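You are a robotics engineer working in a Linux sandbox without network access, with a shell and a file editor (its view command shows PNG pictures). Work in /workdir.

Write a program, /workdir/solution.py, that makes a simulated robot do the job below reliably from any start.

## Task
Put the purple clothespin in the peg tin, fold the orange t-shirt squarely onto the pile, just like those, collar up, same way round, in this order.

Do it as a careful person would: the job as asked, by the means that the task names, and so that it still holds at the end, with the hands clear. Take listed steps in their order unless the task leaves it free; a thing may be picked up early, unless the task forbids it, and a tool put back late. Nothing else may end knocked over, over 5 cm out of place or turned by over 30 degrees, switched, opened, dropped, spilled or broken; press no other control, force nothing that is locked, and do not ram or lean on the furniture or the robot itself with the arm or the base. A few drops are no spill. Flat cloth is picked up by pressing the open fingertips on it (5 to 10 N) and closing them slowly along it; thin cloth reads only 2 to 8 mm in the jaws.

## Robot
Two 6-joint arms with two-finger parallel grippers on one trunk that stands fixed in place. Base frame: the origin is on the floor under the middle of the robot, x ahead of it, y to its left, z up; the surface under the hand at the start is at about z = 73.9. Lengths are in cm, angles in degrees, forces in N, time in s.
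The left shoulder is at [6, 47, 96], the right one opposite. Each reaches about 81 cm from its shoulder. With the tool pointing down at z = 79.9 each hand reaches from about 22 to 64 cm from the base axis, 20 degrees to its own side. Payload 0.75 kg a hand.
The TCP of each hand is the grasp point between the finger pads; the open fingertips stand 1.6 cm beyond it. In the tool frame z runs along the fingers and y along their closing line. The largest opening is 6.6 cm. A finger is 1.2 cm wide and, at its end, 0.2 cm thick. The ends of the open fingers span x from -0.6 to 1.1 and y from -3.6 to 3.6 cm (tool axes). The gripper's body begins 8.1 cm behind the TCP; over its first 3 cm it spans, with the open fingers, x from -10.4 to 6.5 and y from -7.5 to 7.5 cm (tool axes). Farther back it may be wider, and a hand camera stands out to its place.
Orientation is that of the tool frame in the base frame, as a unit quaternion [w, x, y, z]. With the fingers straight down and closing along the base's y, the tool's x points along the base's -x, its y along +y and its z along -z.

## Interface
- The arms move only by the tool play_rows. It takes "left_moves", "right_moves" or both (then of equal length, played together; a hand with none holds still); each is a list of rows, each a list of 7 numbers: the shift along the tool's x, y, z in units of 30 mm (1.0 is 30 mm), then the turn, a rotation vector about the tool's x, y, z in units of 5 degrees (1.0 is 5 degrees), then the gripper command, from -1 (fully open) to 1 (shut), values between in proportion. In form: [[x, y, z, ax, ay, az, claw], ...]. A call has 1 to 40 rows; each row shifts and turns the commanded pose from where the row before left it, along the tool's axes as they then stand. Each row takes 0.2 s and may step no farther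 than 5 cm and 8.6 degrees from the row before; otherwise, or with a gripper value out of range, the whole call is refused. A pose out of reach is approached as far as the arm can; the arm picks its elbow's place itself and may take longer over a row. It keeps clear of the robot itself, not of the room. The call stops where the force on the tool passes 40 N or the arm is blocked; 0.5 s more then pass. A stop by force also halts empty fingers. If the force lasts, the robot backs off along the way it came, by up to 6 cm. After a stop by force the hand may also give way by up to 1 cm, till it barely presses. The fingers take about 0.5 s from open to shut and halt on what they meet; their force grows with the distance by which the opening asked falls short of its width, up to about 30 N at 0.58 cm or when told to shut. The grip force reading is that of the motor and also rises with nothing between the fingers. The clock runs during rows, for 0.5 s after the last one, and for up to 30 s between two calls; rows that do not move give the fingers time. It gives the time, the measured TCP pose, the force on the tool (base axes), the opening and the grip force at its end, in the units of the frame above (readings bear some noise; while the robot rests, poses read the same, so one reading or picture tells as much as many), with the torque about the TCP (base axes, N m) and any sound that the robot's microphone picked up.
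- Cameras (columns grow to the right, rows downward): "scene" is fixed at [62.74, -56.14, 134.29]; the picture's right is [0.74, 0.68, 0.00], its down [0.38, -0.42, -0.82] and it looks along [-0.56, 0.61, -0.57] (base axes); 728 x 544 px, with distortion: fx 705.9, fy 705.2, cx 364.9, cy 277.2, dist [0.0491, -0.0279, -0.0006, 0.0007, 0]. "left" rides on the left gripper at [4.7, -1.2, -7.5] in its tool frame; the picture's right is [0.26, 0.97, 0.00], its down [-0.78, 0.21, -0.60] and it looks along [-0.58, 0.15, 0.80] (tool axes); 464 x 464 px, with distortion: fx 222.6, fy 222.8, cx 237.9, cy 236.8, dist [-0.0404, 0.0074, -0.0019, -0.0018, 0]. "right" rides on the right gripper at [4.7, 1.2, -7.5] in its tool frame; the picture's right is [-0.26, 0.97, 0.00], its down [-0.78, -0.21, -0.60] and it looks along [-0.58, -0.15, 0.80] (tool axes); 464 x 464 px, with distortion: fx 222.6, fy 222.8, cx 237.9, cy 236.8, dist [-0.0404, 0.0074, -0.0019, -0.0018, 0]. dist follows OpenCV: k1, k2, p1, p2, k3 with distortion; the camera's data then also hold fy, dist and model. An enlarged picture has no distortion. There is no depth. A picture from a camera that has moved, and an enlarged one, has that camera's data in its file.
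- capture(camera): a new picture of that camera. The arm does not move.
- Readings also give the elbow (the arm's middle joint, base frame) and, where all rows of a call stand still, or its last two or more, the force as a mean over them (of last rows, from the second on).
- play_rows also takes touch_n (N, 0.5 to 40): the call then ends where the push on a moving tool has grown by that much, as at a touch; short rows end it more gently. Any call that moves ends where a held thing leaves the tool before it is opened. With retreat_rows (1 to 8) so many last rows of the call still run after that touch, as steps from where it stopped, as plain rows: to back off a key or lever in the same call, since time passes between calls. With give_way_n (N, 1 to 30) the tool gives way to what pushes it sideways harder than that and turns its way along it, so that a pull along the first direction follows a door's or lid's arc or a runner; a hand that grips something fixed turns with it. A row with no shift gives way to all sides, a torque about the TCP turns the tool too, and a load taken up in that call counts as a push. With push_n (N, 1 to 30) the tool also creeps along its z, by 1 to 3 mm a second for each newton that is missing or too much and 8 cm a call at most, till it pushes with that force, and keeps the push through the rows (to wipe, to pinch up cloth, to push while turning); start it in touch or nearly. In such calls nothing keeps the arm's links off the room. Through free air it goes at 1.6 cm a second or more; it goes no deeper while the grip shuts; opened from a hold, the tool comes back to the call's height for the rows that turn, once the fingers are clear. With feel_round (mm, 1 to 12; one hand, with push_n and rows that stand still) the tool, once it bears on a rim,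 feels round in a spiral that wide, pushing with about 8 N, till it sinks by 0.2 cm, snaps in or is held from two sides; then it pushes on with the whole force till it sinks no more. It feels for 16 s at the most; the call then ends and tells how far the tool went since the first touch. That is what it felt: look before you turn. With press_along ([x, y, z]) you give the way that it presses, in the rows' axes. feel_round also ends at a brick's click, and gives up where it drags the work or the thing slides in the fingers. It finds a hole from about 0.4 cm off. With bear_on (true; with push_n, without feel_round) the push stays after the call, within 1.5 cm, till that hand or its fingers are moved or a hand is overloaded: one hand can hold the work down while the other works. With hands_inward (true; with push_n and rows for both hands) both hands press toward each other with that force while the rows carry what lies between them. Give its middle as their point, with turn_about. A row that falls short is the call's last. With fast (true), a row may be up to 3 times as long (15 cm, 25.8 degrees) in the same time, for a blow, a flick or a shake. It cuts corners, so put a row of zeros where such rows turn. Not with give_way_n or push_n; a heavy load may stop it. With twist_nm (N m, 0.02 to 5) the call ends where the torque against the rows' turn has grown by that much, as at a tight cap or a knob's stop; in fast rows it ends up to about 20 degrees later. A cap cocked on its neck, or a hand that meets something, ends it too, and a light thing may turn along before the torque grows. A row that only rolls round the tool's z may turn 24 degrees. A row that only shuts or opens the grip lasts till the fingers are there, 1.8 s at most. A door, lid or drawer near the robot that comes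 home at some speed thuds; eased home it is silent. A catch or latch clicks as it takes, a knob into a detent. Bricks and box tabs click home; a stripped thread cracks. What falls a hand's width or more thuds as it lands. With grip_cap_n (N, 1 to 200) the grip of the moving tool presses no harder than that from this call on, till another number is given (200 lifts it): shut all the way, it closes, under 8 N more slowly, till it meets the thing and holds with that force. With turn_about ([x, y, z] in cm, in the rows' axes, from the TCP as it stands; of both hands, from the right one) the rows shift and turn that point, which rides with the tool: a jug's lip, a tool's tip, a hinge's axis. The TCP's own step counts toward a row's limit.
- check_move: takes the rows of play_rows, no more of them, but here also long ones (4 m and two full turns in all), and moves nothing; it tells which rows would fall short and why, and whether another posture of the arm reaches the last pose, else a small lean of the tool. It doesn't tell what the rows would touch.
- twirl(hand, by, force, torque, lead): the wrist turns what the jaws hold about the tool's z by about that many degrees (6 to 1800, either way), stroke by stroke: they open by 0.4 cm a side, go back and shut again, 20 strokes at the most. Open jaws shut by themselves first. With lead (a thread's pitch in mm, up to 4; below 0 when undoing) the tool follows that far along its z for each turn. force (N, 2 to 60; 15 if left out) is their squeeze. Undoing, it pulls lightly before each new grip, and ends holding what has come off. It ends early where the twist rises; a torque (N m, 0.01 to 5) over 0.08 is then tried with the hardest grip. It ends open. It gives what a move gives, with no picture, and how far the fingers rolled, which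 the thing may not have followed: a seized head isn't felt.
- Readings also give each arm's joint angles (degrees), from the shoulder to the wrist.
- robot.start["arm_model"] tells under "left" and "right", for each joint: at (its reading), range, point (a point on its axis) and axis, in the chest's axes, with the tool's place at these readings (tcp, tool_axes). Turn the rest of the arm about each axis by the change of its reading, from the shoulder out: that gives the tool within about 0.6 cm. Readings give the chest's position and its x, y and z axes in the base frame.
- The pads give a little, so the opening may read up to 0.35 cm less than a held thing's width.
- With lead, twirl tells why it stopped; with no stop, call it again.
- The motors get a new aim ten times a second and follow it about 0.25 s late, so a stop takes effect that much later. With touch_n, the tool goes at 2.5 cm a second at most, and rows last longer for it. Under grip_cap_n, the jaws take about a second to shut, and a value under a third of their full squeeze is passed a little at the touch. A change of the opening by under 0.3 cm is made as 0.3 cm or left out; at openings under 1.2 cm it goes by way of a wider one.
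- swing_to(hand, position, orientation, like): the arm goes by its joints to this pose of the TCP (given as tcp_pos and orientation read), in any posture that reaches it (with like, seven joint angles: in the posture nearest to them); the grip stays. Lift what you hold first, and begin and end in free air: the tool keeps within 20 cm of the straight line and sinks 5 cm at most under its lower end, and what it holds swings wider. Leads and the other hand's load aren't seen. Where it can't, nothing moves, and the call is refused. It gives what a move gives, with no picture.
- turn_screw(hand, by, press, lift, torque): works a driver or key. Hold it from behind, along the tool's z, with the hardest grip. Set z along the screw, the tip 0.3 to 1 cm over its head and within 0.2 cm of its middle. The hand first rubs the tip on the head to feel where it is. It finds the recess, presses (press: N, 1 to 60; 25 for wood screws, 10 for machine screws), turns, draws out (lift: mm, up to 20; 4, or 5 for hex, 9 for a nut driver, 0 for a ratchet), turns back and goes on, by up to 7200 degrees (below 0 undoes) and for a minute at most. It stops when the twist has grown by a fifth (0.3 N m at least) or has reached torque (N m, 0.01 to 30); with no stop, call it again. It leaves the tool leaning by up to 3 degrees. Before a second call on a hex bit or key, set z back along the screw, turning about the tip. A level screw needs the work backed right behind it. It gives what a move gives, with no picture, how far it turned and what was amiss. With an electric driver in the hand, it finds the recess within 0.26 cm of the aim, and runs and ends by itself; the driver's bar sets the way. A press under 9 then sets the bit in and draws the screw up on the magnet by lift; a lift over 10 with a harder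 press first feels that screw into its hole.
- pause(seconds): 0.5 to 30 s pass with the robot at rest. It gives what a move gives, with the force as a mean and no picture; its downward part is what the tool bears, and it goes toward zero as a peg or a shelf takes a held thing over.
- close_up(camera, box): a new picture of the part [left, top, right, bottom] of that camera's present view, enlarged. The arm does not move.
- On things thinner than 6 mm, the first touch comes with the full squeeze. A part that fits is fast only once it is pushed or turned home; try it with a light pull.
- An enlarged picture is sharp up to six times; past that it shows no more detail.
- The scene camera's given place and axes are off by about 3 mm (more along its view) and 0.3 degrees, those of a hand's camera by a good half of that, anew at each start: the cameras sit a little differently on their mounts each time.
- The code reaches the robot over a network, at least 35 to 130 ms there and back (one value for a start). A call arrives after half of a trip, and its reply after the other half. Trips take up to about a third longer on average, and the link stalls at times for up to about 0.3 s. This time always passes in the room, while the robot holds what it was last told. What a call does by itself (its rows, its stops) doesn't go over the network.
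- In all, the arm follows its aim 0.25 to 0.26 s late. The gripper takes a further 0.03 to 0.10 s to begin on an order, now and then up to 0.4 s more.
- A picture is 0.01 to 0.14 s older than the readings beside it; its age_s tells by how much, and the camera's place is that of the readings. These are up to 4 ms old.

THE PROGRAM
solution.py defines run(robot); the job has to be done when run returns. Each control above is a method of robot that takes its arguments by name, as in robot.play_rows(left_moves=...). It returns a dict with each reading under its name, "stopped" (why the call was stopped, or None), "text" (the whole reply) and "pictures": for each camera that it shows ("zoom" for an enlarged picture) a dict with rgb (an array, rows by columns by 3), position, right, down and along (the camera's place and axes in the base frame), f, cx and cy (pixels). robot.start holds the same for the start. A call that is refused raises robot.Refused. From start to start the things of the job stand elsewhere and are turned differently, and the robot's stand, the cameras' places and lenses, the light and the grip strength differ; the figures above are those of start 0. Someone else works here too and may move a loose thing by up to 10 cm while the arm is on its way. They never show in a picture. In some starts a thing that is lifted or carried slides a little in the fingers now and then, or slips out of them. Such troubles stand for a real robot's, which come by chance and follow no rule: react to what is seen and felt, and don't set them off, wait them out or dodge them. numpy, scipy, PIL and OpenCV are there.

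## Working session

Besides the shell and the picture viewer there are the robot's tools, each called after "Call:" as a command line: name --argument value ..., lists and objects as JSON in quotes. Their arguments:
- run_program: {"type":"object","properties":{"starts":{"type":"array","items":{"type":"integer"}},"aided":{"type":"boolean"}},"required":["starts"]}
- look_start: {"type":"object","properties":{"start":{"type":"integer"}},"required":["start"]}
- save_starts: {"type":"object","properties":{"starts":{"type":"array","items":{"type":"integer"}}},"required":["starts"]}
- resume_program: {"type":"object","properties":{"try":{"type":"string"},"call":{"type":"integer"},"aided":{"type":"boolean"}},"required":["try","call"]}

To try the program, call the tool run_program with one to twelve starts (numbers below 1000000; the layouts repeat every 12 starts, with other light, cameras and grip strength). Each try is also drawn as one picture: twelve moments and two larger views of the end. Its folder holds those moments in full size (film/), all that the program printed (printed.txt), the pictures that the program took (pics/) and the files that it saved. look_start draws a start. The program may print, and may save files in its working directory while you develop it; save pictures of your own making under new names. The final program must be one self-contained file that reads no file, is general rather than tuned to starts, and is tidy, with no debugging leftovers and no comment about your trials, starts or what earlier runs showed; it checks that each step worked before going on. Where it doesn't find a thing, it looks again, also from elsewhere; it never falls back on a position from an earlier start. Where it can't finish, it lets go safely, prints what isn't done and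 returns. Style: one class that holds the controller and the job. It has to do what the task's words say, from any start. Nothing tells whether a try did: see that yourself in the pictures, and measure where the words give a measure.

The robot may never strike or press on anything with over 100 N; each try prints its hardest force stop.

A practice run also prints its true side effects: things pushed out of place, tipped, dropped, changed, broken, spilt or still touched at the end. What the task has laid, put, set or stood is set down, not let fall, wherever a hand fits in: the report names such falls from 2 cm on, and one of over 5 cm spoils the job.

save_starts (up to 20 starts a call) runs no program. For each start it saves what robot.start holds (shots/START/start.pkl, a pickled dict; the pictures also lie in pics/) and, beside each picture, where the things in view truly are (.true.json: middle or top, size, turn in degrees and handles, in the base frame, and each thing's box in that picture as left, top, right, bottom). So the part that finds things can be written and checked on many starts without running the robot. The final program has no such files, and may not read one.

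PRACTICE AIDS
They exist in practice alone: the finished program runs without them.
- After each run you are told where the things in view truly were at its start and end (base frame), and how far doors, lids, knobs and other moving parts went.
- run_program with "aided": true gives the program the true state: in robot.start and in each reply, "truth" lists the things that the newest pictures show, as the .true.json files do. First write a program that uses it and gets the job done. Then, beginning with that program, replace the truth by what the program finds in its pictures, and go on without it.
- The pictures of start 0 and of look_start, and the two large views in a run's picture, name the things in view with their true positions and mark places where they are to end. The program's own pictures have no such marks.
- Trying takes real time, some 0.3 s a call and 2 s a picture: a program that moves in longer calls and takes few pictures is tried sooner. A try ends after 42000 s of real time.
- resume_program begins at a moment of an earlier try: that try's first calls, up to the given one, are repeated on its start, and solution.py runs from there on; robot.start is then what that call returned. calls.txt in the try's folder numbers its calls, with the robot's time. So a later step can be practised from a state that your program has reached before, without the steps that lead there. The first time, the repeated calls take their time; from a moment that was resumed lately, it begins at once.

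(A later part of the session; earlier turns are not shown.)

```bash
cd /workdir; cat src/b_ctl.py
```

```text
class Laundry:
    """The controller and the job."""

    def __init__(self, robot):
        self.robot = robot
        self.reading = robot.start
        self.aim = {hand: self.pose(hand) for hand in SIDE}
        self.gap = dict.fromkeys(SIDE, OPEN)
        self.table = 73.9       # as told, until it has been touched
        self.squint = {}        # each hand camera's angular error, in its arm's axes
        self.free = 1           # the side away from the pile
        self.tin = self.pile = self.shirt = self.packet = None

    # ------------------------------------------------------------ moving

    def pose(self, hand):
        w, x, y, z = self.reading[hand + "_orientation"]
        turn = Rotation.from_quat([x, y, z, w])
        return np.array(self.reading[hand + "_tcp_pos"], float) + TIP * turn.apply(UP), turn

    def tip(self, hand):
        return self.pose(hand)[0]

    def at(self, pose, u, v, height=0.):
        return placed(pose, (u, v)) + (self.table + height) * UP

    def holds(self, *hands, width=.08):
        return all(self.reading[h + "_finger_gap"] >= width and self.reading[h + "_grasp_force"] >= 3
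                   for h in hands)

    def rows(self, hand, path):
        tip, turn = self.aim[hand]
        tcp, rows = tip - TIP * turn.apply(UP), []
        for tip, new_turn, gap in path:
            new_tcp = tip - TIP * new_turn.apply(UP)
            shift, twist = turn.inv().apply(new_tcp - tcp), (turn.inv() * new_turn).as_rotvec()
            rows.append(np.r_[shift / 3, np.degrees(twist) / 5, np.clip(1 - 2 * gap / OPEN, -1, 1)].tolist())
            tcp, turn = new_tcp, new_turn
        return rows

    def play(self, paths, **options):
        """Play each hand's rows of (tip, turn, gap); False if they were stopped."""
        for first in range(0, max(map(len, paths.values())), 40):
            parts = {hand: path[first:first + 40] for hand, path in paths.items()}
            moves = {hand + "_moves": self.rows(hand, part) for hand, part in parts.items()}
            self.reading = self.robot.play_rows(**moves, **options)
            for hand, part in parts.items():
                tip, turn, self.gap[hand] = part[-1]
                lag = self.tip(hand) - tip
                self.aim[hand] = tip, turn
                if self.reading["stopped"] or ("hand out of reach" in self.reading["text"]
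                                               and np.linalg.norm(lag) > 2):
                    self.aim[hand] = self.pose(hand)
                elif "push_n" in options:
                    way = turn.apply(options["press_along"])
                    self.aim[hand] = tip + way * (lag @ way), turn
            if self.reading["stopped"]:
                return False
        return True

    def move(self, ways, step=4., rest=0, **options):
        """Move hands together through waypoints (tip, turn, gap); what is left out stays."""
        paths = {hand: [(*self.aim[hand], self.gap[hand])] for hand in ways}
        for stops in zip(*ways.values()):
            legs, count = {}, 1
            for hand, stop in zip(ways, stops):
                last = paths[hand][-1]
                tip, turn, gap = (old if new is None else new for new, old in zip([*stop, None, None], last))
                turn = reaching(hand, tip, turn, .3)
                shift, twist = tip - last[0], (turn * last[1].inv()).as_rotvec()
                legs[hand] = last, shift, twist, gap
                count = max(count, np.linalg.norm(shift) / step, np.degrees(np.linalg.norm(twist)) / 8.3)
            for hand, (last, shift, twist, gap) in legs.items():
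                paths[hand] += [(last[0] + t * shift, Rotation.from_rotvec(t * twist) * last[1], gap)
                                for t in np.linspace(0, 1, int(np.ceil(count)) + 1)[1:]]
        return self.play({hand: path[1:] + path[-1:] * rest for hand, path in paths.items()}, **options)

    def settle(self, goals, axes=1., tries=2):
        """Make up for the way by which the soft joints trail their aim."""
        for _ in range(tries):
            errors = {hand: (goal - self.tip(hand)) * axes for hand, goal in goals.items()}
            ways = {hand: [(self.aim[hand][0] + .9 * error,)] for hand, error in errors.items()
                    if .35 < np.linalg.norm(error) < 4}
            if not ways or not self.move(ways, step=1.5):
                return

    def pushing(self, hands, force):
        down = np.mean([self.aim[hand][1].inv().apply(-UP) for hand in hands], 0)
        return {"push_n": force, "press_along": (down / np.linalg.norm(down)).tolist()}

    def press(self, hands, force):
        """Sink until the fingertips bear on what is under them."""
        for count in (5, 3, 3, 3, 3, 3):
            before = {hand: self.tip(hand)[2] for hand in hands}
            self.play({h: [(*self.aim[h], self.gap[h])] * count for h in hands}, **self.pushing(hands, force))
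            hands = [h for h in hands if self.reading[h + "_force"][2]
                     < np.interp(before[h] - self.tip(h)[2], [.05, .2, .6], [.3 * force, .65 * force, 4.5])]
            if not hands:
                return

    def rise(self, hands, height):
        ways = {hand: [(self.aim[hand][0] * LEVEL + (self.table + height) * UP,)] for hand in hands
                if self.aim[hand][0][2] < self.table + height - 1}
        if ways:
            self.move(ways)

    def park(self, *hands):
        self.rise(hands, 10)
        self.move({h: [(np.array([36, 38 * SIDE[h], self.table + 26]), tool(), OPEN)] for h in hands})

    def let_go(self, sweeps, gap=1.3):
        """Open a little and draw the fingers off the cloth along each hand's sweep."""
        self.move({hand: [(None, None, gap)] * 2 + [(self.aim[hand][0] + sweep,),
                                                    (self.aim[hand][0] + 1.15 * sweep + 4 * UP,)]
                   for hand, sweep in sweeps.items()}, step=1.3)

    # ------------------------------------------------------------ looking

    def picture(self, camera):
        """A new picture, with the camera's known error taken out and the doubt that remains."""
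        picture = dict(self.robot.capture(camera=camera)["pictures"][camera])
        eye = np.array(picture["position"], float)
        picture.update(position=eye, pivot=eye, doubt=(.3, .3))
        if camera in SIDE:
            picture.update(pivot=self.tip(camera), doubt=(4., .5))
        if camera in self.squint:
            tip = self.tip(camera)
            arm = Rotation.from_euler("z", azimuth(camera, tip), degrees=True)
            turn = Rotation.from_rotvec(np.radians(arm.apply(self.squint[camera])))
            picture.update({axis: turn.apply(picture[axis]) for axis in ("right", "down", "along")},
                           position=tip + turn.apply(eye - tip), doubt=(.8, .4))
        return picture

    def view(self, camera):
        picture = self.picture(camera)
        return {**picture, **colour_masks(picture)}

    def find(self, thing, height, least, most):
        """The points of the thing's largest patch, looking from more and more places."""
        for spot in (None, (38, 38), (30, 18), (44, 52), (27, 45)):
            if spot:
                self.rise(SIDE, 14)
                self.move({hand: [(np.array([spot[0], spot[1] * side, self.table + 26]), tool(), OPEN)]
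                           for hand, side in SIDE.items()}, rest=1)
            found = [patch for camera in ("scene", *SIDE)
                     for patch in patches(self.view(camera), thing, self.table + height, least, most)]
            if found:
                return max(found, key=len)
        raise RuntimeError(f"the {thing} is nowhere to be seen")

    def look_down(self, hand, pose, height=20.):
        yaw = wrapped(pose[2], 180)
        self.rise([hand], height - 8)
        self.move({hand: [(self.at(pose, 0, 0, height) - 2 * heading(yaw),
                           tool(yaw - 15 * SIDE[hand], 12, yaw + 180), OPEN)]}, rest=1)
        return self.view(hand)

    def survey(self):
        """Views of the middle of the table from all three cameras."""
        self.rise(SIDE, 9)
        self.move({hand: [(np.array([37, 19 * side, self.table + 25]), tool(-40 * side), OPEN)]
                   for hand, side in SIDE.items()}, rest=1)
        return [self.view(camera) for camera in (*SIDE, "scene")]

    # ------------------------------------------------------------ the clothespin

    def see_tin(self, views):
        """Update the tin's place; False if too little of it shows."""
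        found = [patch for view in views for patch in patches(view, "tin", self.table + 2.5, 20, 260)]
        if not found:
            return False
        middle, _, covered, _ = fit(views, "tin", tin_outline, max(found, key=len).mean(0)[:2], [4, 4],
                                    self.table + np.linspace(.2, TIN_HEIGHT, 3), 5)
        self.tin = np.r_[middle, 0.]
        return covered > .25

    def pick_peg(self, hand, peg):
        """Close in on the peg, looking again on the way, and lift it."""
        yaw = azimuth(hand, self.at(peg, 0, 0))
        for height in (10, 4, 4, 4):
            yaw += wrapped(peg[2] - yaw, 180)
            tip = self.at(peg, 0, 0, height)
            self.move({hand: [(tip, tool(yaw, base_lean(tip), 180), OPEN)]}, rest=1)
            found = patches(self.view(hand), "peg", self.table + .8, 2.5, 30)
            if not found:
                return False
            peg = pose_of(found[0])
            if height < 5 and np.linalg.norm(peg[:2] - tip[:2]) < 1.5 and abs(wrapped(peg[2] - yaw, 180)) < 20:
                break
        else:
            return False
        tip = self.at(peg, 0, 0, 2.5)
        self.move({hand: [(tip, tool(yaw + wrapped(peg[2] - yaw, 180), base_lean(tip), 180), 4.2)]})
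        self.settle({hand: tip}, LEVEL)
        self.press([hand], 3)
        touched = self.tip(hand)[2] - 2.1 * abs(self.pose(hand)[1].apply([0, 1, 0])[2])
        if abs(touched - self.table) < 2:
            self.table = touched - .1
        self.move({hand: [(self.aim[hand][0] + .5 * UP,)] * 2 + [(None, None, 0.)]}, rest=5, grip_cap_n=15)
        self.rise([hand], 9)
        return self.holds(hand, width=.6)

    def set_peg_down(self, hand, tip):
        """Lower the peg till it touches and leave it; False if it is caught up too high."""
        self.move({hand: [(self.aim[hand][0] * LEVEL + (tip[2] + 2) * UP,)]}, step=1.5)
        self.settle({hand: tip}, LEVEL, 1)
        self.press([hand], 3)
        down = self.tip(hand)[2] < tip[2] + 1.6
        if down:
            self.move({hand: [(self.aim[hand][0] + .2 * UP, None, 2.8)]}, rest=2, grip_cap_n=200)
        self.rise([hand], 10)
        return down

    def lay_peg_in_tin(self, hand):
        for _ in range(5):
            tip = self.at(self.tin, 0, 0, 9.5)
            self.move({hand: [(tip, tool(0, base_lean(tip), 180))]}, rest=1)
            if not self.holds(hand, width=.6):
                return False
            if not (self.see_tin([self.view(hand)]) or self.see_tin([self.view("scene")])):
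                self.move({hand: [(np.array([34, tip[1], self.table + 28]), tool(0, 15, 180))]}, rest=1)
                self.see_tin([self.view(hand), self.view("scene")])
            elif np.linalg.norm(self.tin[:2] - tip[:2]) < 2.5:
                tip = self.at(self.tin, 0, 0, 6.5)
                self.move({hand: [(tip,)]})
                self.settle({hand: tip}, LEVEL)
                if self.holds(hand, width=.6) and self.set_peg_down(hand, self.at(self.tin, 0, 0, .4)):
                    return True
        raise RuntimeError("the clothespin does not go into the tin")

    def put_peg_away(self):
        self.tin = np.r_[self.find("tin", 2.5, 30, 260).mean(0)[:2], 0.]
        tin_hand = HAND[1 if self.tin[1] > 0 else -1]
        for _ in range(8):
            peg = pose_of(self.find("peg", .8, 2.5, 30))
            if np.linalg.norm(peg[:2] - self.tin[:2]) < TIN_RADIUS - 1:
                return
            near = np.linalg.norm(peg[:2] - SHOULDER[tin_hand][:2]) < 59
            hand = tin_hand if near or peg[1] * SIDE[tin_hand] > 0 else HAND[-SIDE[tin_hand]]
            if np.linalg.norm(self.tip(HAND[-SIDE[hand]])[:2] - peg[:2]) < 34:
                self.park(HAND[-SIDE[hand]])
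            if not self.pick_peg(hand, peg):
                self.move({hand: [(self.aim[hand][0] * LEVEL + (self.table + 22) * UP, None, OPEN)]}, rest=1)
            elif hand != tin_hand:
                between = np.array([36., 0., self.table])
                self.move({hand: [(between + 7 * UP, tool())]})
                if self.holds(hand, width=.6) and not self.set_peg_down(hand, between):
                    raise RuntimeError("there is no room to pass the clothespin on")
                self.park(hand)
            elif self.lay_peg_in_tin(hand):
                view = self.view(hand)
                self.see_tin([view])
                if all(np.linalg.norm(patch.mean(0)[:2] - self.tin[:2]) < TIN_RADIUS - 1
                       for patch in patches(view, "peg", self.table + 1.2, 1.5, 30)):
                    return
        raise RuntimeError("the clothespin could not be carried to the tin")
```

```bash
cd /workdir; cat src/c_job.py; cat src/d_dev.py; cat src/mk.py
```

```text
    # ------------------------------------------------------------ folding

    def see_pile(self):
        hand = HAND[-self.free]
        for _ in range(3):
            view = self.look_down(hand, self.pile, 24)
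            found = patches(view, "pile", self.table + PILE_HEIGHT, 100, 700)
            points = found[0] if found else self.find("pile", PILE_HEIGHT, 100, 700)
            middle, _, yaw = cv2.minAreaRect(points[:, :2].astype(np.float32))
            guess = [*middle, wrapped(yaw, 90), PILE_LENGTH, PILE_WIDTH]
            before = self.pile
            self.pile, _, covered, _ = fit([view], "pile", packet_outline, guess, [3, 3, 10, .3, .3],
                                           [self.table + PILE_HEIGHT - 1], 4)
            if covered > .45 and np.linalg.norm(self.pile[:2] - before[:2]) < 6:
                return
        raise RuntimeError("the pile cannot be made out")

    def see_flat_shirt(self):
        """Find the spread shirt; its known outline also shows how the hand cameras squint."""
        views = self.survey()
        found = [patch for view in views for patch in patches(view, "shirt", self.table, 300, 3000)[:1]]
        if not found:
            found = [self.find("shirt", 0, 300, 3000)]
            views = [self.view(camera) for camera in (*SIDE, "scene")]
        middle = np.percentile(np.vstack(found), [2, 98], axis=0).mean(0)
        self.shirt, errors, covered, _ = fit(views, "shirt", shirt_outline, [middle[0] - 22, middle[1], 0],
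                                             [8, 8, 15], [self.table + .2], 11)
        if covered < .5:
            raise RuntimeError("the t-shirt does not lie spread out")
        for hand, error in zip(SIDE, errors):
            self.squint[hand] = Rotation.from_euler("z", -azimuth(hand, self.tip(hand)), degrees=True).apply(error)

    def see_shirt(self, guess, views=None):
        """Update the shirt's shape; False if it does not lie folded as the guess has it."""
        spread = [4, 4, 8] + [1e-3, .8, .8] * (len(guess) // 3 - 1)
        self.shirt, _, covered, beyond = fit(views or self.survey(), "shirt", shirt_outline, guess, spread,
                                             [self.table + .5])
        return covered > .5 and beyond < .08

    def slide(self, goal, u, lead=0.):
        """Draw the whole shirt along the table under one fingertip, till its hem is at goal."""
        shift = np.r_[np.subtract(goal, self.shirt[:2]), 0.]
        way = shift / np.linalg.norm(shift)
        start = self.at(self.shirt, u, 0) + lead * way
        hand = HAND[1 if (start + shift / 2)[1] > 0 else -1]
        farthest = max(start, start + shift, key=lambda p: np.linalg.norm(p - SHOULDER[hand]))
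        turn = reaching(hand, farthest, tool(-40 * SIDE[hand]), 2)
        self.move({hand: [(start + 6 * UP, turn, 1.3), (start + 1.8 * UP,)]})
        self.press([hand], 3)
        end = self.aim[hand][0] * UP + self.tip(hand) * LEVEL + shift + .8 * way
        self.move({hand: [(end,)]}, step=1.2, **self.pushing([hand], 3))
        if not self.see_shirt(np.r_[goal, self.shirt[2:]]):
            raise RuntimeError("the t-shirt rumpled as it was slid")

    def pinch(self, grips, outline, gap, overhang=.7):
        """Pinch up the cloth's edge; grips gives (landmark, edge point, outward heading, turn) per hand.

        Gives the height at which each hand felt the table, or None if one came up empty.
        """
        shift = {hand: np.zeros(3) for hand in grips}

        def stop(hand, height):
            _, edge, out, turn = grips[hand]
            across = turn.apply([0, 1, 0])
            across *= np.sign(across @ heading(out))
            beyond = overhang if across[2] < -.06 or overhang > 1 else -.3
            return edge + shift[hand] + (beyond - deeper) * heading(out) - across * gap / 2 + height * UP, turn

        def look(hand, search):
            shift[hand] += landmark_shift(self.picture(hand), outline + shift[hand],
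                                          grips[hand][0] + shift[hand], search)

        empty = list(grips)
        for deeper in (0., .6, 1.):
            self.move({h: [(*stop(h, 7), 6.), stop(h, 3)] for h in empty}, rest=1)
            for hand in empty:
                look(hand, 3.5)
            astray = empty
            for _ in range(3):
                self.move({h: [(*stop(h, 1.5), gap)] for h in astray})
                self.settle({h: stop(h, 1.5)[0] for h in astray}, LEVEL)
                self.press(astray, 6)
                for hand in astray:
                    shift[hand][2] += self.tip(hand)[2] - stop(hand, 0)[0][2]
                    look(hand, 1.5)
                misses = {h: self.tip(h) - stop(h, 0)[0] for h in astray}
                astray = [h for h, miss in misses.items()
                          if abs(miss @ heading(grips[h][2])) > .6 or np.linalg.norm(miss) > 1.1]
                if not astray:
                    break
            self.play({h: [(*self.aim[h], 0.)] * 2 for h in empty}, **self.pushing(empty, 6))
            self.move({h: [(self.tip(h) + 2.4 * UP,)] for h in empty}, step=1)
            empty = [h for h in grips if not self.holds(h)]
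            if not empty:
                return {hand: shift[hand][2] for hand in grips}
            gap += .5
        self.let_go({hand: 1.5 * heading(grips[hand][2]) for hand in grips}, 2.5)
        return None

    def lay_side_over(self, side, goal, lifts):
        """Take that side's sleeve and hem, draw the shirt to goal and turn the side in."""
        shirt, out = self.shirt, self.shirt[2] + 90 * side
        sleeve, hem = HAND[side], HAND[-side]
        held = {sleeve: (33.8, 23.5, 13.7, lifts[0]), hem: (2., 14.9, 6., lifts[1])}

        def upright(hand, tip, yaw):
            return tool(yaw, 15 if hand == sleeve else -base_lean(tip), yaw)

        def grip(hand, landmark, u, v):
            edge, inner = self.at(shirt, u, v * side), self.at(shirt, u, (v - 1) * side)
            turn = leaned(upright(hand, edge, shirt[2]), 10, out + 180)
            turn = reaching(hand, inner, turn, .7, shirt[2] if hand == sleeve else None)
            return self.at(shirt, landmark[0], landmark[1] * side), edge, out, turn

        def stop(hand, pose, v, height):
            tip = self.at(pose, held[hand][0], v * side, height + felt[hand])
            return tip, reaching(hand, tip, upright(hand, tip, pose[2]), 1.2)

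        def drawn(hand, share):
            _, v, _, lift = held[hand]
            return stop(hand, shirt[:3] + share * (goal - shirt[:3]), v - .115 * lift**1.5, lift)

        def swung(hand, angle):
            _, v, radius, _ = held[hand]
            across, up, _ = radius * heading(angle)
            return stop(hand, goal, v - radius + across, 1.5 + .8 * up)

        felt = self.pinch({sleeve: grip(sleeve, FLAT_SIDE[3], 34, 25.3), hem: grip(hem, FLAT_SIDE[0], 1.8, 16.65)},
                          shirt_outline(shirt), 3.3)
        if felt is None:
            return
        self.move({h: [drawn(h, share) for share in np.linspace(0, 1, 6)] for h in held}, step=2.5)
        if self.holds(*held):
            self.settle({h: drawn(h, 1)[0] for h in held}, tries=1)
            first = 60 if lifts[1] < 5 else 90
            self.move({h: [swung(h, angle) for angle in range(first, 181, 15)] for h in held}, step=2.5, rest=1)
            if self.holds(*held):
                self.settle({h: swung(h, 180)[0] for h in held})
                self.let_go({h: -2.8 * side * heading(goal[2] + 90) for h in held})
                return
            self.move({h: [swung(h, angle) for angle in (90, 45, 0)] for h in held}, step=2.5)
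        self.move({h: [(self.aim[h][0] * LEVEL + (self.table + 2) * UP + heading(out),)] for h in held}, step=2)
        self.let_go({h: 2 * heading(out) for h in held}, 2.)

    def fold_side(self, side, goal, lifts):
        """Fold one side in. The far hand reaches its hem corner only with the shirt off centre."""
        goal = np.r_[goal, 0.]
        for _ in range(3):
            flat = len(self.shirt) == 3
            start = [np.clip(self.shirt[0], 24, 25.5), -side * (10 if flat else 7.5)]
            if (np.linalg.norm(start - self.shirt[:2]) > 2) if flat else (self.shirt[1] * side > -4.5):
                self.slide(start, *((23.3, 13) if flat else (20, 0)))
            before = self.shirt
            self.lay_side_over(side, goal, lifts)
            views = self.survey()
            if self.see_shirt(np.r_[goal, before[3:], side, 8.3, 9.3], views):
                return
            if not self.see_shirt(np.r_[(goal + before[:3]) / 2, before[3:]], views):
                break
        raise RuntimeError("a side of the t-shirt does not lie folded in")

    def fold_first_side(self):
        self.pile = np.r_[self.find("pile", PILE_HEIGHT, 100, 700).mean(0)[:2], 0.]
        self.free = 1 if self.pile[1] < 0 else -1
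        self.see_pile()
        self.see_flat_shirt()
        room = -(np.vstack([tin_outline(self.tin[:2]), packet_outline(self.pile)])[:, 1] * self.free).max()
        goal = 24, -self.free * np.clip(room - 10, 6.5, 9)
        self.fold_side(-self.free, goal, (8.3, 3.6) if room > 26 else (12.5, 8.))

    def fold_second_side(self):
        self.fold_side(self.free, (19.5, self.free), (8.3, 3.6))

    def see_packet(self, guess, views):
        """Update the folded shirt's shape; False if it is not a tidy oblong."""
        self.packet, _, covered, beyond = fit(views, "shirt", packet_outline, guess, [4, 4, 15, 1.5, 1.5],
                                              self.table + np.array([.8, 1.8]))
        return covered > .45 and beyond < .08 and abs(self.packet[3] - PILE_LENGTH) < 5

    def lay_collar_over(self):
        """Take both shoulders, lift them till the hem follows, and lay them just beyond the hem."""
        shirt, yaw, slant = self.shirt, self.shirt[2], 38.

        def turned(hand, progress, tilt):
            side, out = SIDE[hand], slant * (1 - 2 * progress)
            return leaned(tool(yaw + side * (out + 90), 32, yaw + side * (out - 90)), tilt, yaw + side * out + 180)

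        def stop(hand, u, height, progress, tilt=0., v=0.):
            tip = self.at(shirt, u, v + SIDE[hand] * span / 2, height + felt[hand])
            return tip, reaching(hand, tip, turned(hand, progress, tilt))

        def carry(*stops):
            self.move({h: [stop(h, *s) for s in stops] for h in SIDE}, step=2.5, rest=1)
            return self.holds(*SIDE)

        felt = self.pinch({h: (self.at(shirt, 43.6, 6.8 * s), self.at(shirt, 43.4, 7.5 * s), yaw + slant * s,
                               reaching(h, self.at(shirt, 42.5, 7 * s), turned(h, 0, 8), .5, yaw + s * (slant - 90)))
                           for h, s in SIDE.items()}, shirt_outline(shirt), 3.6)
        if felt is None:
            return None
        span = np.linalg.norm(self.tip("left") - self.tip("right"))
        if not carry((42, 5, 0), (41, 13, .2), (40, 21, .4), (34.5, 21, .55), (28.5, 18, .7, -5),
                     (22, 13.5, .85, -10), (15.5, 8, 1, -10)):
            carry((34, 12, .5), (42, 4, 0), (42, 2, 0))
            self.let_go({h: 1.5 * heading(yaw + slant * s) for h, s in SIDE.items()}, 2.)
            return None
        drawn = np.r_[placed(shirt, (7, 0))[:2], shirt[2:]]
        corners = [self.at(drawn, 0, round(side) * width, .4) for side, width, _ in shirt[3:].reshape(-1, 3)]
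        hem = np.mean([c + landmark_shift(self.picture(HAND[round(side)]), shirt_outline(drawn), c, 4.5)
                       for c, side in zip(corners, shirt[3::3])], 0) - self.at(shirt, 0, 0)
        u, v = hem @ heading(yaw) - 1.8, hem @ heading(yaw + 90)
        carry((u + 2, 5, 1, -15, v), (u, 2.2, 1, -20, v))
        self.settle({h: stop(h, u, 2.2, 1, -20, v)[0] for h in SIDE})
        self.let_go({h: 2.4 * heading(yaw + (190 - slant) * s) for h, s in SIDE.items()}, 1.6)
        return np.r_[placed(shirt, (u + 10, v))[:2], yaw + 180, PILE_LENGTH, 18.3]

    def fold_in_half(self):
        for _ in range(3):
            neck = placed(self.shirt, (NECK, 0))[:2]
            if neck[0] + abs(neck[1]) > 64.5:
                self.slide(self.shirt[:2] + [61.5, 0] - neck, 20)
            guess = self.lay_collar_over()
            views = self.survey()
            if guess is not None and self.see_packet(guess, views):
                return
            if not self.see_shirt(self.shirt, views):
                break
        raise RuntimeError("the t-shirt does not lie folded in half")

    # ------------------------------------------------------------ onto the pile

    def tow_round(self, x, yaw):
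        """Pinch the fold and tow the packet through a U-turn; it follows like a trailer."""
        free, hand, packet, trail = self.free, HAND[self.free], self.packet, 15.5
        fold, course = self.at(packet, -packet[3] / 2, 0), wrapped(packet[2] + 180 - 90 * free) + 90 * free
        turn = reaching(hand, fold, leaned(tool(course - 90 * free), 8, course + 180))
        felt = self.pinch({hand: (fold, fold, course, turn)}, packet_outline(packet), 4.6, 1.4)
        if felt is None:
            return packet
        axle = self.tip(hand) * LEVEL - trail * heading(course) + (self.table + 3) * UP
        track = [(axle, course)]
        if course * free < 45 and x + 5 - axle[0] > 6:
            goal = axle + (x + 5 - axle[0]) * np.array([1, .45 * free, 0])
            track += zip(*curve(axle, course, goal, 45 * free, 7))
        courses = np.linspace(track[-1][1], yaw + 180 * free, 18)
        for course in courses[1:]:
            track.append((track[-1][0] + 2 * np.radians(abs(courses[1] - courses[0])) * heading(course), course))
        self.move({hand: [(a + trail * heading(c), tool(c - 90 * free)) for a, c in track]}, step=3)
        course = angle_of(self.aim[hand][1].apply([-1, 0, 0])) + 90 * free
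        middle = self.tip(hand) - 9 * heading(course)
        self.let_go({hand: 2 * heading(course)}, 2.)
        return np.r_[middle[:2], wrapped(course + 180), packet[3:]]

    def turn_packet(self):
        """Turn the packet the pile's way round and leave it where an easy arc leads to the pile."""
        x = np.clip(placed(self.pile, (0, 22 * self.free))[0] - 4, 40, 47)
        bearing = angle_of(self.pile[:2] - [x, 12 * self.free]) + 90 * self.free
        yaw = np.clip(2 * bearing - self.pile[2] + 16 * self.free, -15, 15)
        for _ in range(3):
            guess = self.tow_round(x, yaw)
            self.park(HAND[self.free])
            if not (self.see_packet(guess, [self.look_down(HAND[-self.free], guess)])
                    or self.see_packet(guess, self.survey())):
                break
            if abs(wrapped(self.packet[2] - yaw)) < 35:
                return
            self.park(HAND[-self.free])
        raise RuntimeError("the folded t-shirt could not be turned round")

    def scoop(self, hand, edge, yaw, depth):
        """Slide one finger under the packet's side and clamp all its layers."""
        inward, gap = heading(yaw - 90 * SIDE[hand]), 6.
        turn = reaching(hand, edge + (depth + 3) * inward + 2 * UP, tool(yaw, 40, angle_of(inward)), 1., yaw)
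        across = turn.apply([0, 1, 0])
        across *= np.sign(across[2])
        tip = edge - 2 * inward + across * gap / 2
        self.move({hand: [(tip + 7 * UP, turn, gap), (tip + 1.8 * UP,)]}, rest=1)
        self.settle({hand: tip}, LEVEL)
        self.press([hand], 3)
        self.move({hand: [(self.aim[hand][0] + (depth + 2.5) * inward,)]}, step=.8, **self.pushing([hand], 3))
        tip = self.aim[hand][0]
        self.play({hand: [(tip - .42 * (gap - g) * across, turn, g) for g in (4.5, 3, 1.5, 0, 0)]})
        if self.holds(hand, width=.55):
            return True
        self.let_go({hand: -(depth + 2) * inward}, 3.)
        return False

    def tow_onto_pile(self, hand):
        """Tow the clamped packet to the pile, raise its front over the edge and lay it down."""
        free, pile, packet, trail, crab = self.free, self.pile, self.packet, 14., 8.
        offset = self.tip(hand) - self.at(packet, 0, 0)
        goal = self.at(pile, offset @ heading(packet[2]) + .3, offset @ heading(packet[2] + 90) + .5 * free)
        first, last = (yaw - (90 + crab) * free for yaw in (packet[2], pile[2]))
        axles, courses = curve(self.tip(hand) * LEVEL - trail * heading(first), first,
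                               goal * LEVEL - (trail + 12) * heading(last), last, 16)
        track = [(a + trail * heading(c), c) for a, c in zip(axles, courses)]
        track += [(goal * LEVEL - left * heading(last), last) for left in (9.5, 6.5, 4.5, 2.5, 1.2, 0)]
        way = []
        for tip, course in track:
            yaw = course + (90 + crab) * free
            front = placed([*tip[:2], yaw], [(u, -3 * free) for u in np.linspace(-11, 13, 7)])
            height = min(np.interp(outside(front, packet_outline(pile)).min(), [-3, 0, 5], [12.6, 11.5, 2.8]),
                         np.interp(np.linalg.norm((tip - goal)[:2]), [0, 2.5, 6.5], [5.6, 9, 12.6]))
            way.append((tip + (self.table + height) * UP, tool(yaw, 20 if height < 4 else 3, yaw + 90 * free)))
        self.move({hand: way}, step=2.5)
        arrived = self.holds(hand, width=.3)
        if arrived:
            self.settle({hand: way[-1][0]}, tries=1)
        tip, out = self.aim[hand][0], heading(pile[2] - 90 * free)
        self.move({hand: [(tip + (gap - 1) / 2 * out, None, gap) for gap in (2, 3.5, 5)]
                   + [(tip + 2 * out + 7 * UP,)]}, step=1.2)
        return arrived

    def stack_packet(self):
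        hand = HAND[-self.free]
        for _ in range(3):
            packet = self.packet
            edge = self.at(packet, 10 - packet[3] / 2, -self.free * packet[4] / 2)
            if self.scoop(hand, edge, packet[2], 2.8) and self.tow_onto_pile(hand):
                return
            guess = np.r_[self.tip(hand)[:2] + [0, 12 * self.free], packet[2:]]
            if not self.see_packet(guess, [self.look_down(hand, guess)]):
                break
        raise RuntimeError("the folded t-shirt could not be carried onto the pile")

    def check_pile(self):
        view = self.look_down(HAND[-self.free], self.pile, 24)
        self.packet, _, covered, beyond = fit([view], "shirt", packet_outline, self.pile, [3, 3, 15, 1.5, 1.5],
                                              self.table + PILE_HEIGHT + np.array([.5, 1.5]), 6)

    # ------------------------------------------------------------ the job

    def give_up(self):
        """Set down whatever is held and draw the hands clear."""
        for hand in SIDE:
            self.aim[hand] = self.pose(hand)
            if self.holds(hand):
                self.press([hand], 3)
                self.move({hand: [(None, None, 3.)]}, rest=2)
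        self.rise(SIDE, 16)

    def steps(self):
        return [("putting the clothespin in the tin", self.put_peg_away),
                ("folding in the t-shirt's first side", self.fold_first_side),
                ("folding in its second side", self.fold_second_side),
                ("folding it in half", self.fold_in_half),
                ("turning it the pile's way round", self.turn_packet),
                ("laying it on the pile", self.stack_packet),
                ("squaring it with the pile", self.check_pile)]

    def work(self):
        steps = self.steps()
        for number, (_, step) in enumerate(steps):
            try:
                step()
            except (RuntimeError, self.robot.Refused) as trouble:
                print(f"Stopped because {trouble}. Not done: " + "; ".join(name for name, _ in steps[number:]))
                self.give_up()
                return


def run(robot):
    Laundry(robot).work()


# ---- development wrapper
import pickle, sys, time, base64, builtins, traceback
np.set_printoptions(suppress=True, precision=1, linewidth=250)
LOG = []; RAW = []
def log(*a): LOG.append(' '.join(' '.join(str(x) for x in a).split()))
def print(*a): log("PRINT", *a); builtins.print(*a)
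_fit, _lm = fit, landmark_shift
def fit(views, thing, outline, guess, *a):
    r = _fit(views, thing, outline, guess, *a); log("FIT", thing, r[0], f"cov {r[2]:.2f} out {r[3]:.2f}", "guess", np.array(guess, float)[:3])
    RAW.append(("fit", dict(views=[{k: v[k] for k in v if k not in ("shirt", "peg", "tin", "pile", "dark", "plain")} for v in views], thing=thing, outline=outline.__name__, guess=guess, args=a, res=r))); return r
def landmark_shift(p, outline, at, *a):
    r = _lm(p, outline, at, *a); log("LM", r[:2]); RAW.append(("lm", dict(p=p, outline=outline, at=at, args=a, res=r))); return r
class Spy:
    def __init__(s, robot): s.r = robot; s.start = robot.start; s.Refused = robot.Refused; s.n = BASE; s.job = None; s.t0 = time.time(); s.seen = {}
    def __getattr__(s, name):
        def call(**k):
            f = sys._getframe(1); names = []
            while f and f.f_code.co_name != "work": names.append(f.f_code.co_name); f = f.f_back
            names = [n for n in names if n not in ("play", "move", "<listcomp>", "<genexpr>", "go", "view", "picture")]
            r = getattr(s.r, name)(**k); s.n += 1; RAW.append((s.n, r))
            t = f"{s.n} {'<'.join(names[:2])} {k.get('camera', '')} t={r.get('time_s', '')} {r.get('stopped') or ''}"
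            if name == "play_rows":
                s.job.reading = r
                for h in SIDE:
                    if h + "_moves" in k:
                        p, R = s.job.pose(h); t += f" | {h[0]} {p} d={p - s.job.ends[h]} l={np.degrees(np.arccos(min(1, -R.apply(UP)[2]))):.0f} F={np.round(r[h + '_force']).astype(int)} g={r[h + '_finger_gap']}/{r[h + '_grasp_force']:.0f}"
                t += "".join(" !! " + x[:5] + x[51:130] for x in r["text"].split("\n") if "out of reach" in x)
                t += " ".join(x for x in r["text"].split("\n") if "sound" in x.lower() or "heard" in x)
            log(t)
            for x in r.get("truth", []):
                if x["name"] == "orange t-shirt": d = f"mid {x['centre']} own {np.array(x['own_corners'])} neck {x['neck']} top {x['top_z']} Q {np.array(x['corners'])}"
                elif "centre" in x and "yaw" in x: d = f"{x['centre']} {x['yaw']}"
                else: continue
                key = x["name"] + (str(x["foot_top_z"][1] - x["foot_top_z"][0] > 2.25) if "folded" in x["name"] else "")
                if s.seen.get(key) != d: s.seen[key] = d; log("TRUE", x["name"], d)
            return r
        return call
class Dev(Laundry):
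    def play(self, paths, **o):
        self.ends = {h: p[-1][0] for h, p in paths.items()}
        return super().play(paths, **o)
    def steps(self):
        def wrap(i, f):
            def go():
                STATES[i] = (self.robot.n, pickle.dumps({k: v for k, v in self.__dict__.items() if k not in ("robot", "ends")} | {"reading": {k: v for k, v in self.reading.items() if k not in ("pictures", "truth", "arm_model")}, "aim": {h: (a[0], a[1].as_quat()) for h, a in self.aim.items()}}))
                log("STAGE", i, f.__name__, "call", self.robot.n, "table", round(self.table, 2), "squint", *self.squint.values(), f"w={time.time() - self.robot.t0:.0f}"); f()
            return go
        return [(n, wrap(i, f)) for i, (n, f) in enumerate(super().steps())][FIRST:LAST + 1]
STATES = {}
def run(robot):
    spy = Spy(robot); state = STATE and pickle.loads(base64.b64decode(STATE))
    if state: spy.start = state["reading"]
    job = spy.job = Dev(spy)
    if state: job.__dict__.update(state); job.aim = {h: (a[0], Rotation.from_quat(a[1])) for h, a in job.aim.items()}
    try: job.work()
    except Exception: print(traceback.format_exc()[-600:])
    finally:
        open("log.txt", "w").write("\n".join(LOG) + "\n"); pickle.dump(RAW, open("raw.pkl", "wb")); pickle.dump(STATES, open("states.pkl", "wb"))
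"""mk.py final | mk.py dev [LAST] | mk.py RUN STAGE [LAST]"""
import sys,pickle,base64,os
a=sys.argv[1:]; S=''.join(open('/workdir/src/'+f).read() for f in('a_head.py','b_ctl.py','c_job.py'))
open('/workdir/src/core.py','w').write(S)
if a[0]!='final':
    S+=open('/workdir/src/d_dev.py').read()
    if a[0]=='dev': S+=f"BASE=0;FIRST=0;LAST={a[1] if a[1:] else 99};STATE=None\n"
    else:
        n,st=pickle.load(open(f'/workdir/runs/{a[0]}/states.pkl','rb'))[int(a[1])]; print('resume at call',n)
        S+=f"BASE={n};FIRST={a[1]};LAST={a[2] if a[2:] else 99};STATE={base64.b64encode(st)!r}\n"
    if os.environ.get('X'): S+=open('/workdir/src/'+os.environ['X']).read()
open('/workdir/solution.py','w').write(S); compile(S,'s','exec')
```

```bash
cd /workdir; cat dev/fake.py; cat dev/mont.py; cat dev/u.py; cat dev/top.py; ls runs | tail -5; ls runs/$(ls runs | tail -1); cat dev/piles.py; nproc; free -g; df -h . | tail -1
```

```text
import sys,pickle,numpy as np
sys.path.insert(0,'/workdir'); sys.path.insert(0,'/workdir/dev')
from u import start,truth
from scipy.spatial.transform import Rotation as Rot
class Fake:
    class Refused(Exception): pass
    def __init__(s,n):
        s.start=start(n); s.start['truth']=truth(n); s.r={k:v for k,v in s.start.items() if k!='pictures'}; s.r['stopped']=None; s.r['text']=''
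    def play_rows(s,**k):
        s.r=dict(s.r)
        for h in('left','right'):
            if h+'_moves' in k:
                q=s.r[h+'_orientation'];R=Rot.from_quat(q[1:]+q[:1]);p=np.array(s.r[h+'_tcp_pos'])
                assert len(k[h+'_moves'])<=40
                for w in k[h+'_moves']:
                    w=np.array(w); assert np.linalg.norm(w[:3])*3<=5 and np.linalg.norm(w[3:6])*5<=8.6,w
                    p=p+R.apply(w[:3]*3);R=R*Rot.from_rotvec(np.radians(w[3:6]*5))
                q=list(R.as_quat());s.r[h+'_orientation']=q[3:]+q[:3];s.r[h+'_tcp_pos']=list(p);s.r[h+'_finger_gap']=max(.3,3.3*(1-w[6]));s.r[h+'_force']=[0,0,k.get('push_n',0)]
        return s.r
    def pause(s,**k): return s.r
    def capture(s,camera): return dict(text='',pictures={camera:s.start['pictures'][camera]})
    def close_up(s,camera,box): return dict(text='',pictures={'zoom':s.start['pictures'][camera]})
if __name__=='__main__':
    import os; os.chdir('/tmp'); import solution
    for n in sys.argv[1:]: solution.run(Fake(int(n)))
import sys,cv2,numpy as np,glob,os
def mont(files,out='/workdir/pics/a.png',W=1600,H=400):
    rows=[[]];w=0
    for f in files:
        i=cv2.imread(f); i=cv2.resize(i,(int(i.shape[1]*H/i.shape[0]),H),interpolation=cv2.INTER_AREA)
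        cv2.putText(i,os.path.basename(f)[:-4],(3,14),0,.5,(0,255,255),1)
        if w+i.shape[1]>W: rows.append([]);w=0
        rows[-1].append(i);w+=i.shape[1]
    R=[np.hstack(r) for r in rows]; W=max(r.shape[1] for r in R)
    cv2.imwrite(out,np.vstack([np.pad(r,((0,0),(0,W-r.shape[1]),(0,0))) for r in R]))
if __name__=='__main__':
    a=sys.argv[1:];H=400
    if a[0].isdigit(): H=int(a.pop(0))
    mont(a,H=H,W=1610)
import cv2,numpy as np,json,pickle
def K(p): return np.array([[p['f'],0,p['cx']],[0,p.get('fy',p['f']),p['cy']],[0,0,1.]])
def Rm(p): return np.array([p['right'],p['down'],p['along']],float)
def dist(p): return np.array(p.get('dist',[0]*5),float)
def proj(p,X):
    X=np.asarray(X,float); sh=X.shape[:-1]
    c=(X.reshape(-1,3)-np.array(p['position']))@Rm(p).T
    z=np.maximum(c[:,2],1e-3); x=c[:,0]/z;y=c[:,1]/z
    k1,k2,p1,p2,k3=dist(p); r=np.minimum(x*x+y*y,3)
    s=1+k1*r+k2*r*r+k3*r**3
    u=x*s+2*p1*x*y+p2*(r+2*x*x); v=y*s+p1*(r+2*y*y)+2*p2*x*y
    o=np.stack([p['f']*u+p['cx'],p.get('fy',p['f'])*v+p['cy']],-1)
    o[(c[:,2]<1e-3)|(r>=3)]=-1e4
    return o.reshape(*sh,2)
def rays(p,uv):
    n=cv2.undistortPoints(np.asarray(uv,float).reshape(-1,1,2),K(p),dist(p)).reshape(-1,2)
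    return np.c_[n,np.ones(len(n))]@Rm(p)
def back(p,uv,z):
    d=rays(p,uv);o=np.array(p['position'])
    return o+d*((z-o[2])/d[:,2])[:,None]
def ortho(p,z,x0=5,x1=95,y0=-80,y1=70,s=8):
    xs=x1-np.arange(int((x1-x0)*s))/s; ys=y1-np.arange(int((y1-y0)*s))/s
    X,Y=np.meshgrid(xs,ys,indexing='ij')
    uv=proj(p,np.stack([X,Y,np.full_like(X,z)],-1)).astype(np.float32)
    return cv2.remap(p['rgb'],uv[...,0],uv[...,1],cv2.INTER_LINEAR)
def grid(im,x1=95,y1=70,s=8,step=10):
    im=im.copy()
    for x in range(-20,130,step):
        r=int(round((x1-x)*s)); 
        if 0<=r<im.shape[0]:
            im[r,::4]=(255,255,0); cv2.putText(im,str(x),(2,r-2),0,.4,(255,255,0))
    for y in range(-100,100,step):
        c=int(round((y1-y)*s))
        if 0<=c<im.shape[1]:
            im[::4,c]=(255,255,0); cv2.putText(im,str(y),(c+2,10),0,.4,(255,255,0))
    return im
def load(path):
    p=json.load(open(path[:-4]+'.json')); p['rgb']=cv2.imread(path)[...,::-1].copy(); return p
def save(n,im): cv2.imwrite('/workdir/pics/'+n+'.png',np.ascontiguousarray(im[...,::-1]) if im.ndim==3 else im)
def start(s): return pickle.load(open(f'/workdir/shots/{s}/start.pkl','rb'))
def truth(s,c='scene'): return json.load(open(f'/workdir/shots/{s}/pics/000_{c}.true.json'))['things']
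import sys; sys.path.insert(0,'/workdir/dev')
from u import *
import glob,os
def logs(run): return pickle.load(open(f'/workdir/runs/{run}/log.pkl','rb'))
def tops(run,which=None,s=6,box=(15,78,-32,32)):
    L=logs(run); out=[]; st=int(run.split('start')[1])
    z=[t for t in truth(st%12) if 'orange' in t['name']][0]['own_corners'][0][2]+.4
    S=[(i+1,r['pictures']['scene']) for i,(tag,r,c) in enumerate(L) if tag=='snap scene']
    for k,(i,p) in enumerate(S):
        if which is None or k in which:
            im=grid(ortho(p,z,*box,s=s),box[1],box[3],s); cv2.putText(im,f'{run} {i}',(100,im.shape[0]-5),0,.5,(0,255,255)); out.append(im)
    return out
def sheet(ims,n=4,name='a'):
    H=max(i.shape[0] for i in ims);W=max(i.shape[1] for i in ims)
    ims=[np.pad(i if i.ndim==3 else np.dstack([i]*3),((0,H-i.shape[0]),(0,W-i.shape[1]),(0,0))) for i in ims]
    ims+= [np.zeros_like(ims[0])]*(-len(ims)%n)
    save(name,np.vstack([np.hstack(ims[i:i+n]) for i in range(0,len(ims),n)]))
if __name__=='__main__':
    w=eval(sys.argv[1]); sheet(sum([tops(r,w) for r in sys.argv[2:]],[]))
020_start7
021_start7
022_start7
023_start7
024_start7
calls.txt
film
film.png
log.pkl
log.txt
pics
printed.txt
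solution.py

PILE_TABLE = {0: {'cam': [(62.74), (-56.14), (134.29)], 'centre': [48.1, -40.1, 77.0], 'yaw': -72.0, 'top': 78.0, 'table': 73.85}, 1: {'cam': [(64.65), (43.57), (155.26)], 'centre': [50.0, -51.2, 77.0], 'yaw': -111.0, 'top': 78.0, 'table': 73.85}, 2: {'cam': [(77.84), (29.43), (154.75)], 'centre': [55.9, -51.4, 78.1], 'yaw': -122.0, 'top': 79.1, 'table': 74.95}, 5: {'cam': [(73.31), (-23.91), (156.87)], 'centre': [56.6, -28.0, 77.0], 'yaw': -86.0, 'top': 78.0, 'table': 73.95}, 6: {'cam': [(45.41), (51.66), (163.62)], 'centre': [53.0, -40.2, 76.4], 'yaw': -66.0, 'top': 77.4, 'table': 73.35}, 7: {'cam': [(-16.94), (-65.61), (190.66)], 'centre': [48.7, -42.5, 76.2], 'yaw': -93.0, 'top': 77.2, 'table': 73.05}, 8: {'cam': [(55.96), (-64.22), (139.27)], 'centre': [55.1, -36.7, 76.7], 'yaw': -98.0, 'top': 77.8, 'table': 73.65}, 9: {'cam': [(70.28), (-53.81), (144.66)], 'centre': [54.0, -44.1, 77.2], 'yaw': -100.0, 'top': 78.2, 'table': 74.05}, 10: {'cam': [(34.38), (59.99), (140.91)], 'centre': [57.8, -42.6, 77.0], 'yaw': -80.0, 'top': 78.0, 'table': 73.85}, 11: {'cam': [(26.06), (-72.72), (154.28)], 'centre': [54.3, -55.1, 77.1], 'yaw': -87.0, 'top': 78.1, 'table': 74.05}}
2
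               total        used        free      shared  buff/cache   available
Mem:               3           0           3           0           0           3
Swap:              0           0           0
/dev/vda        252G  3.6G   78G   5% /
```

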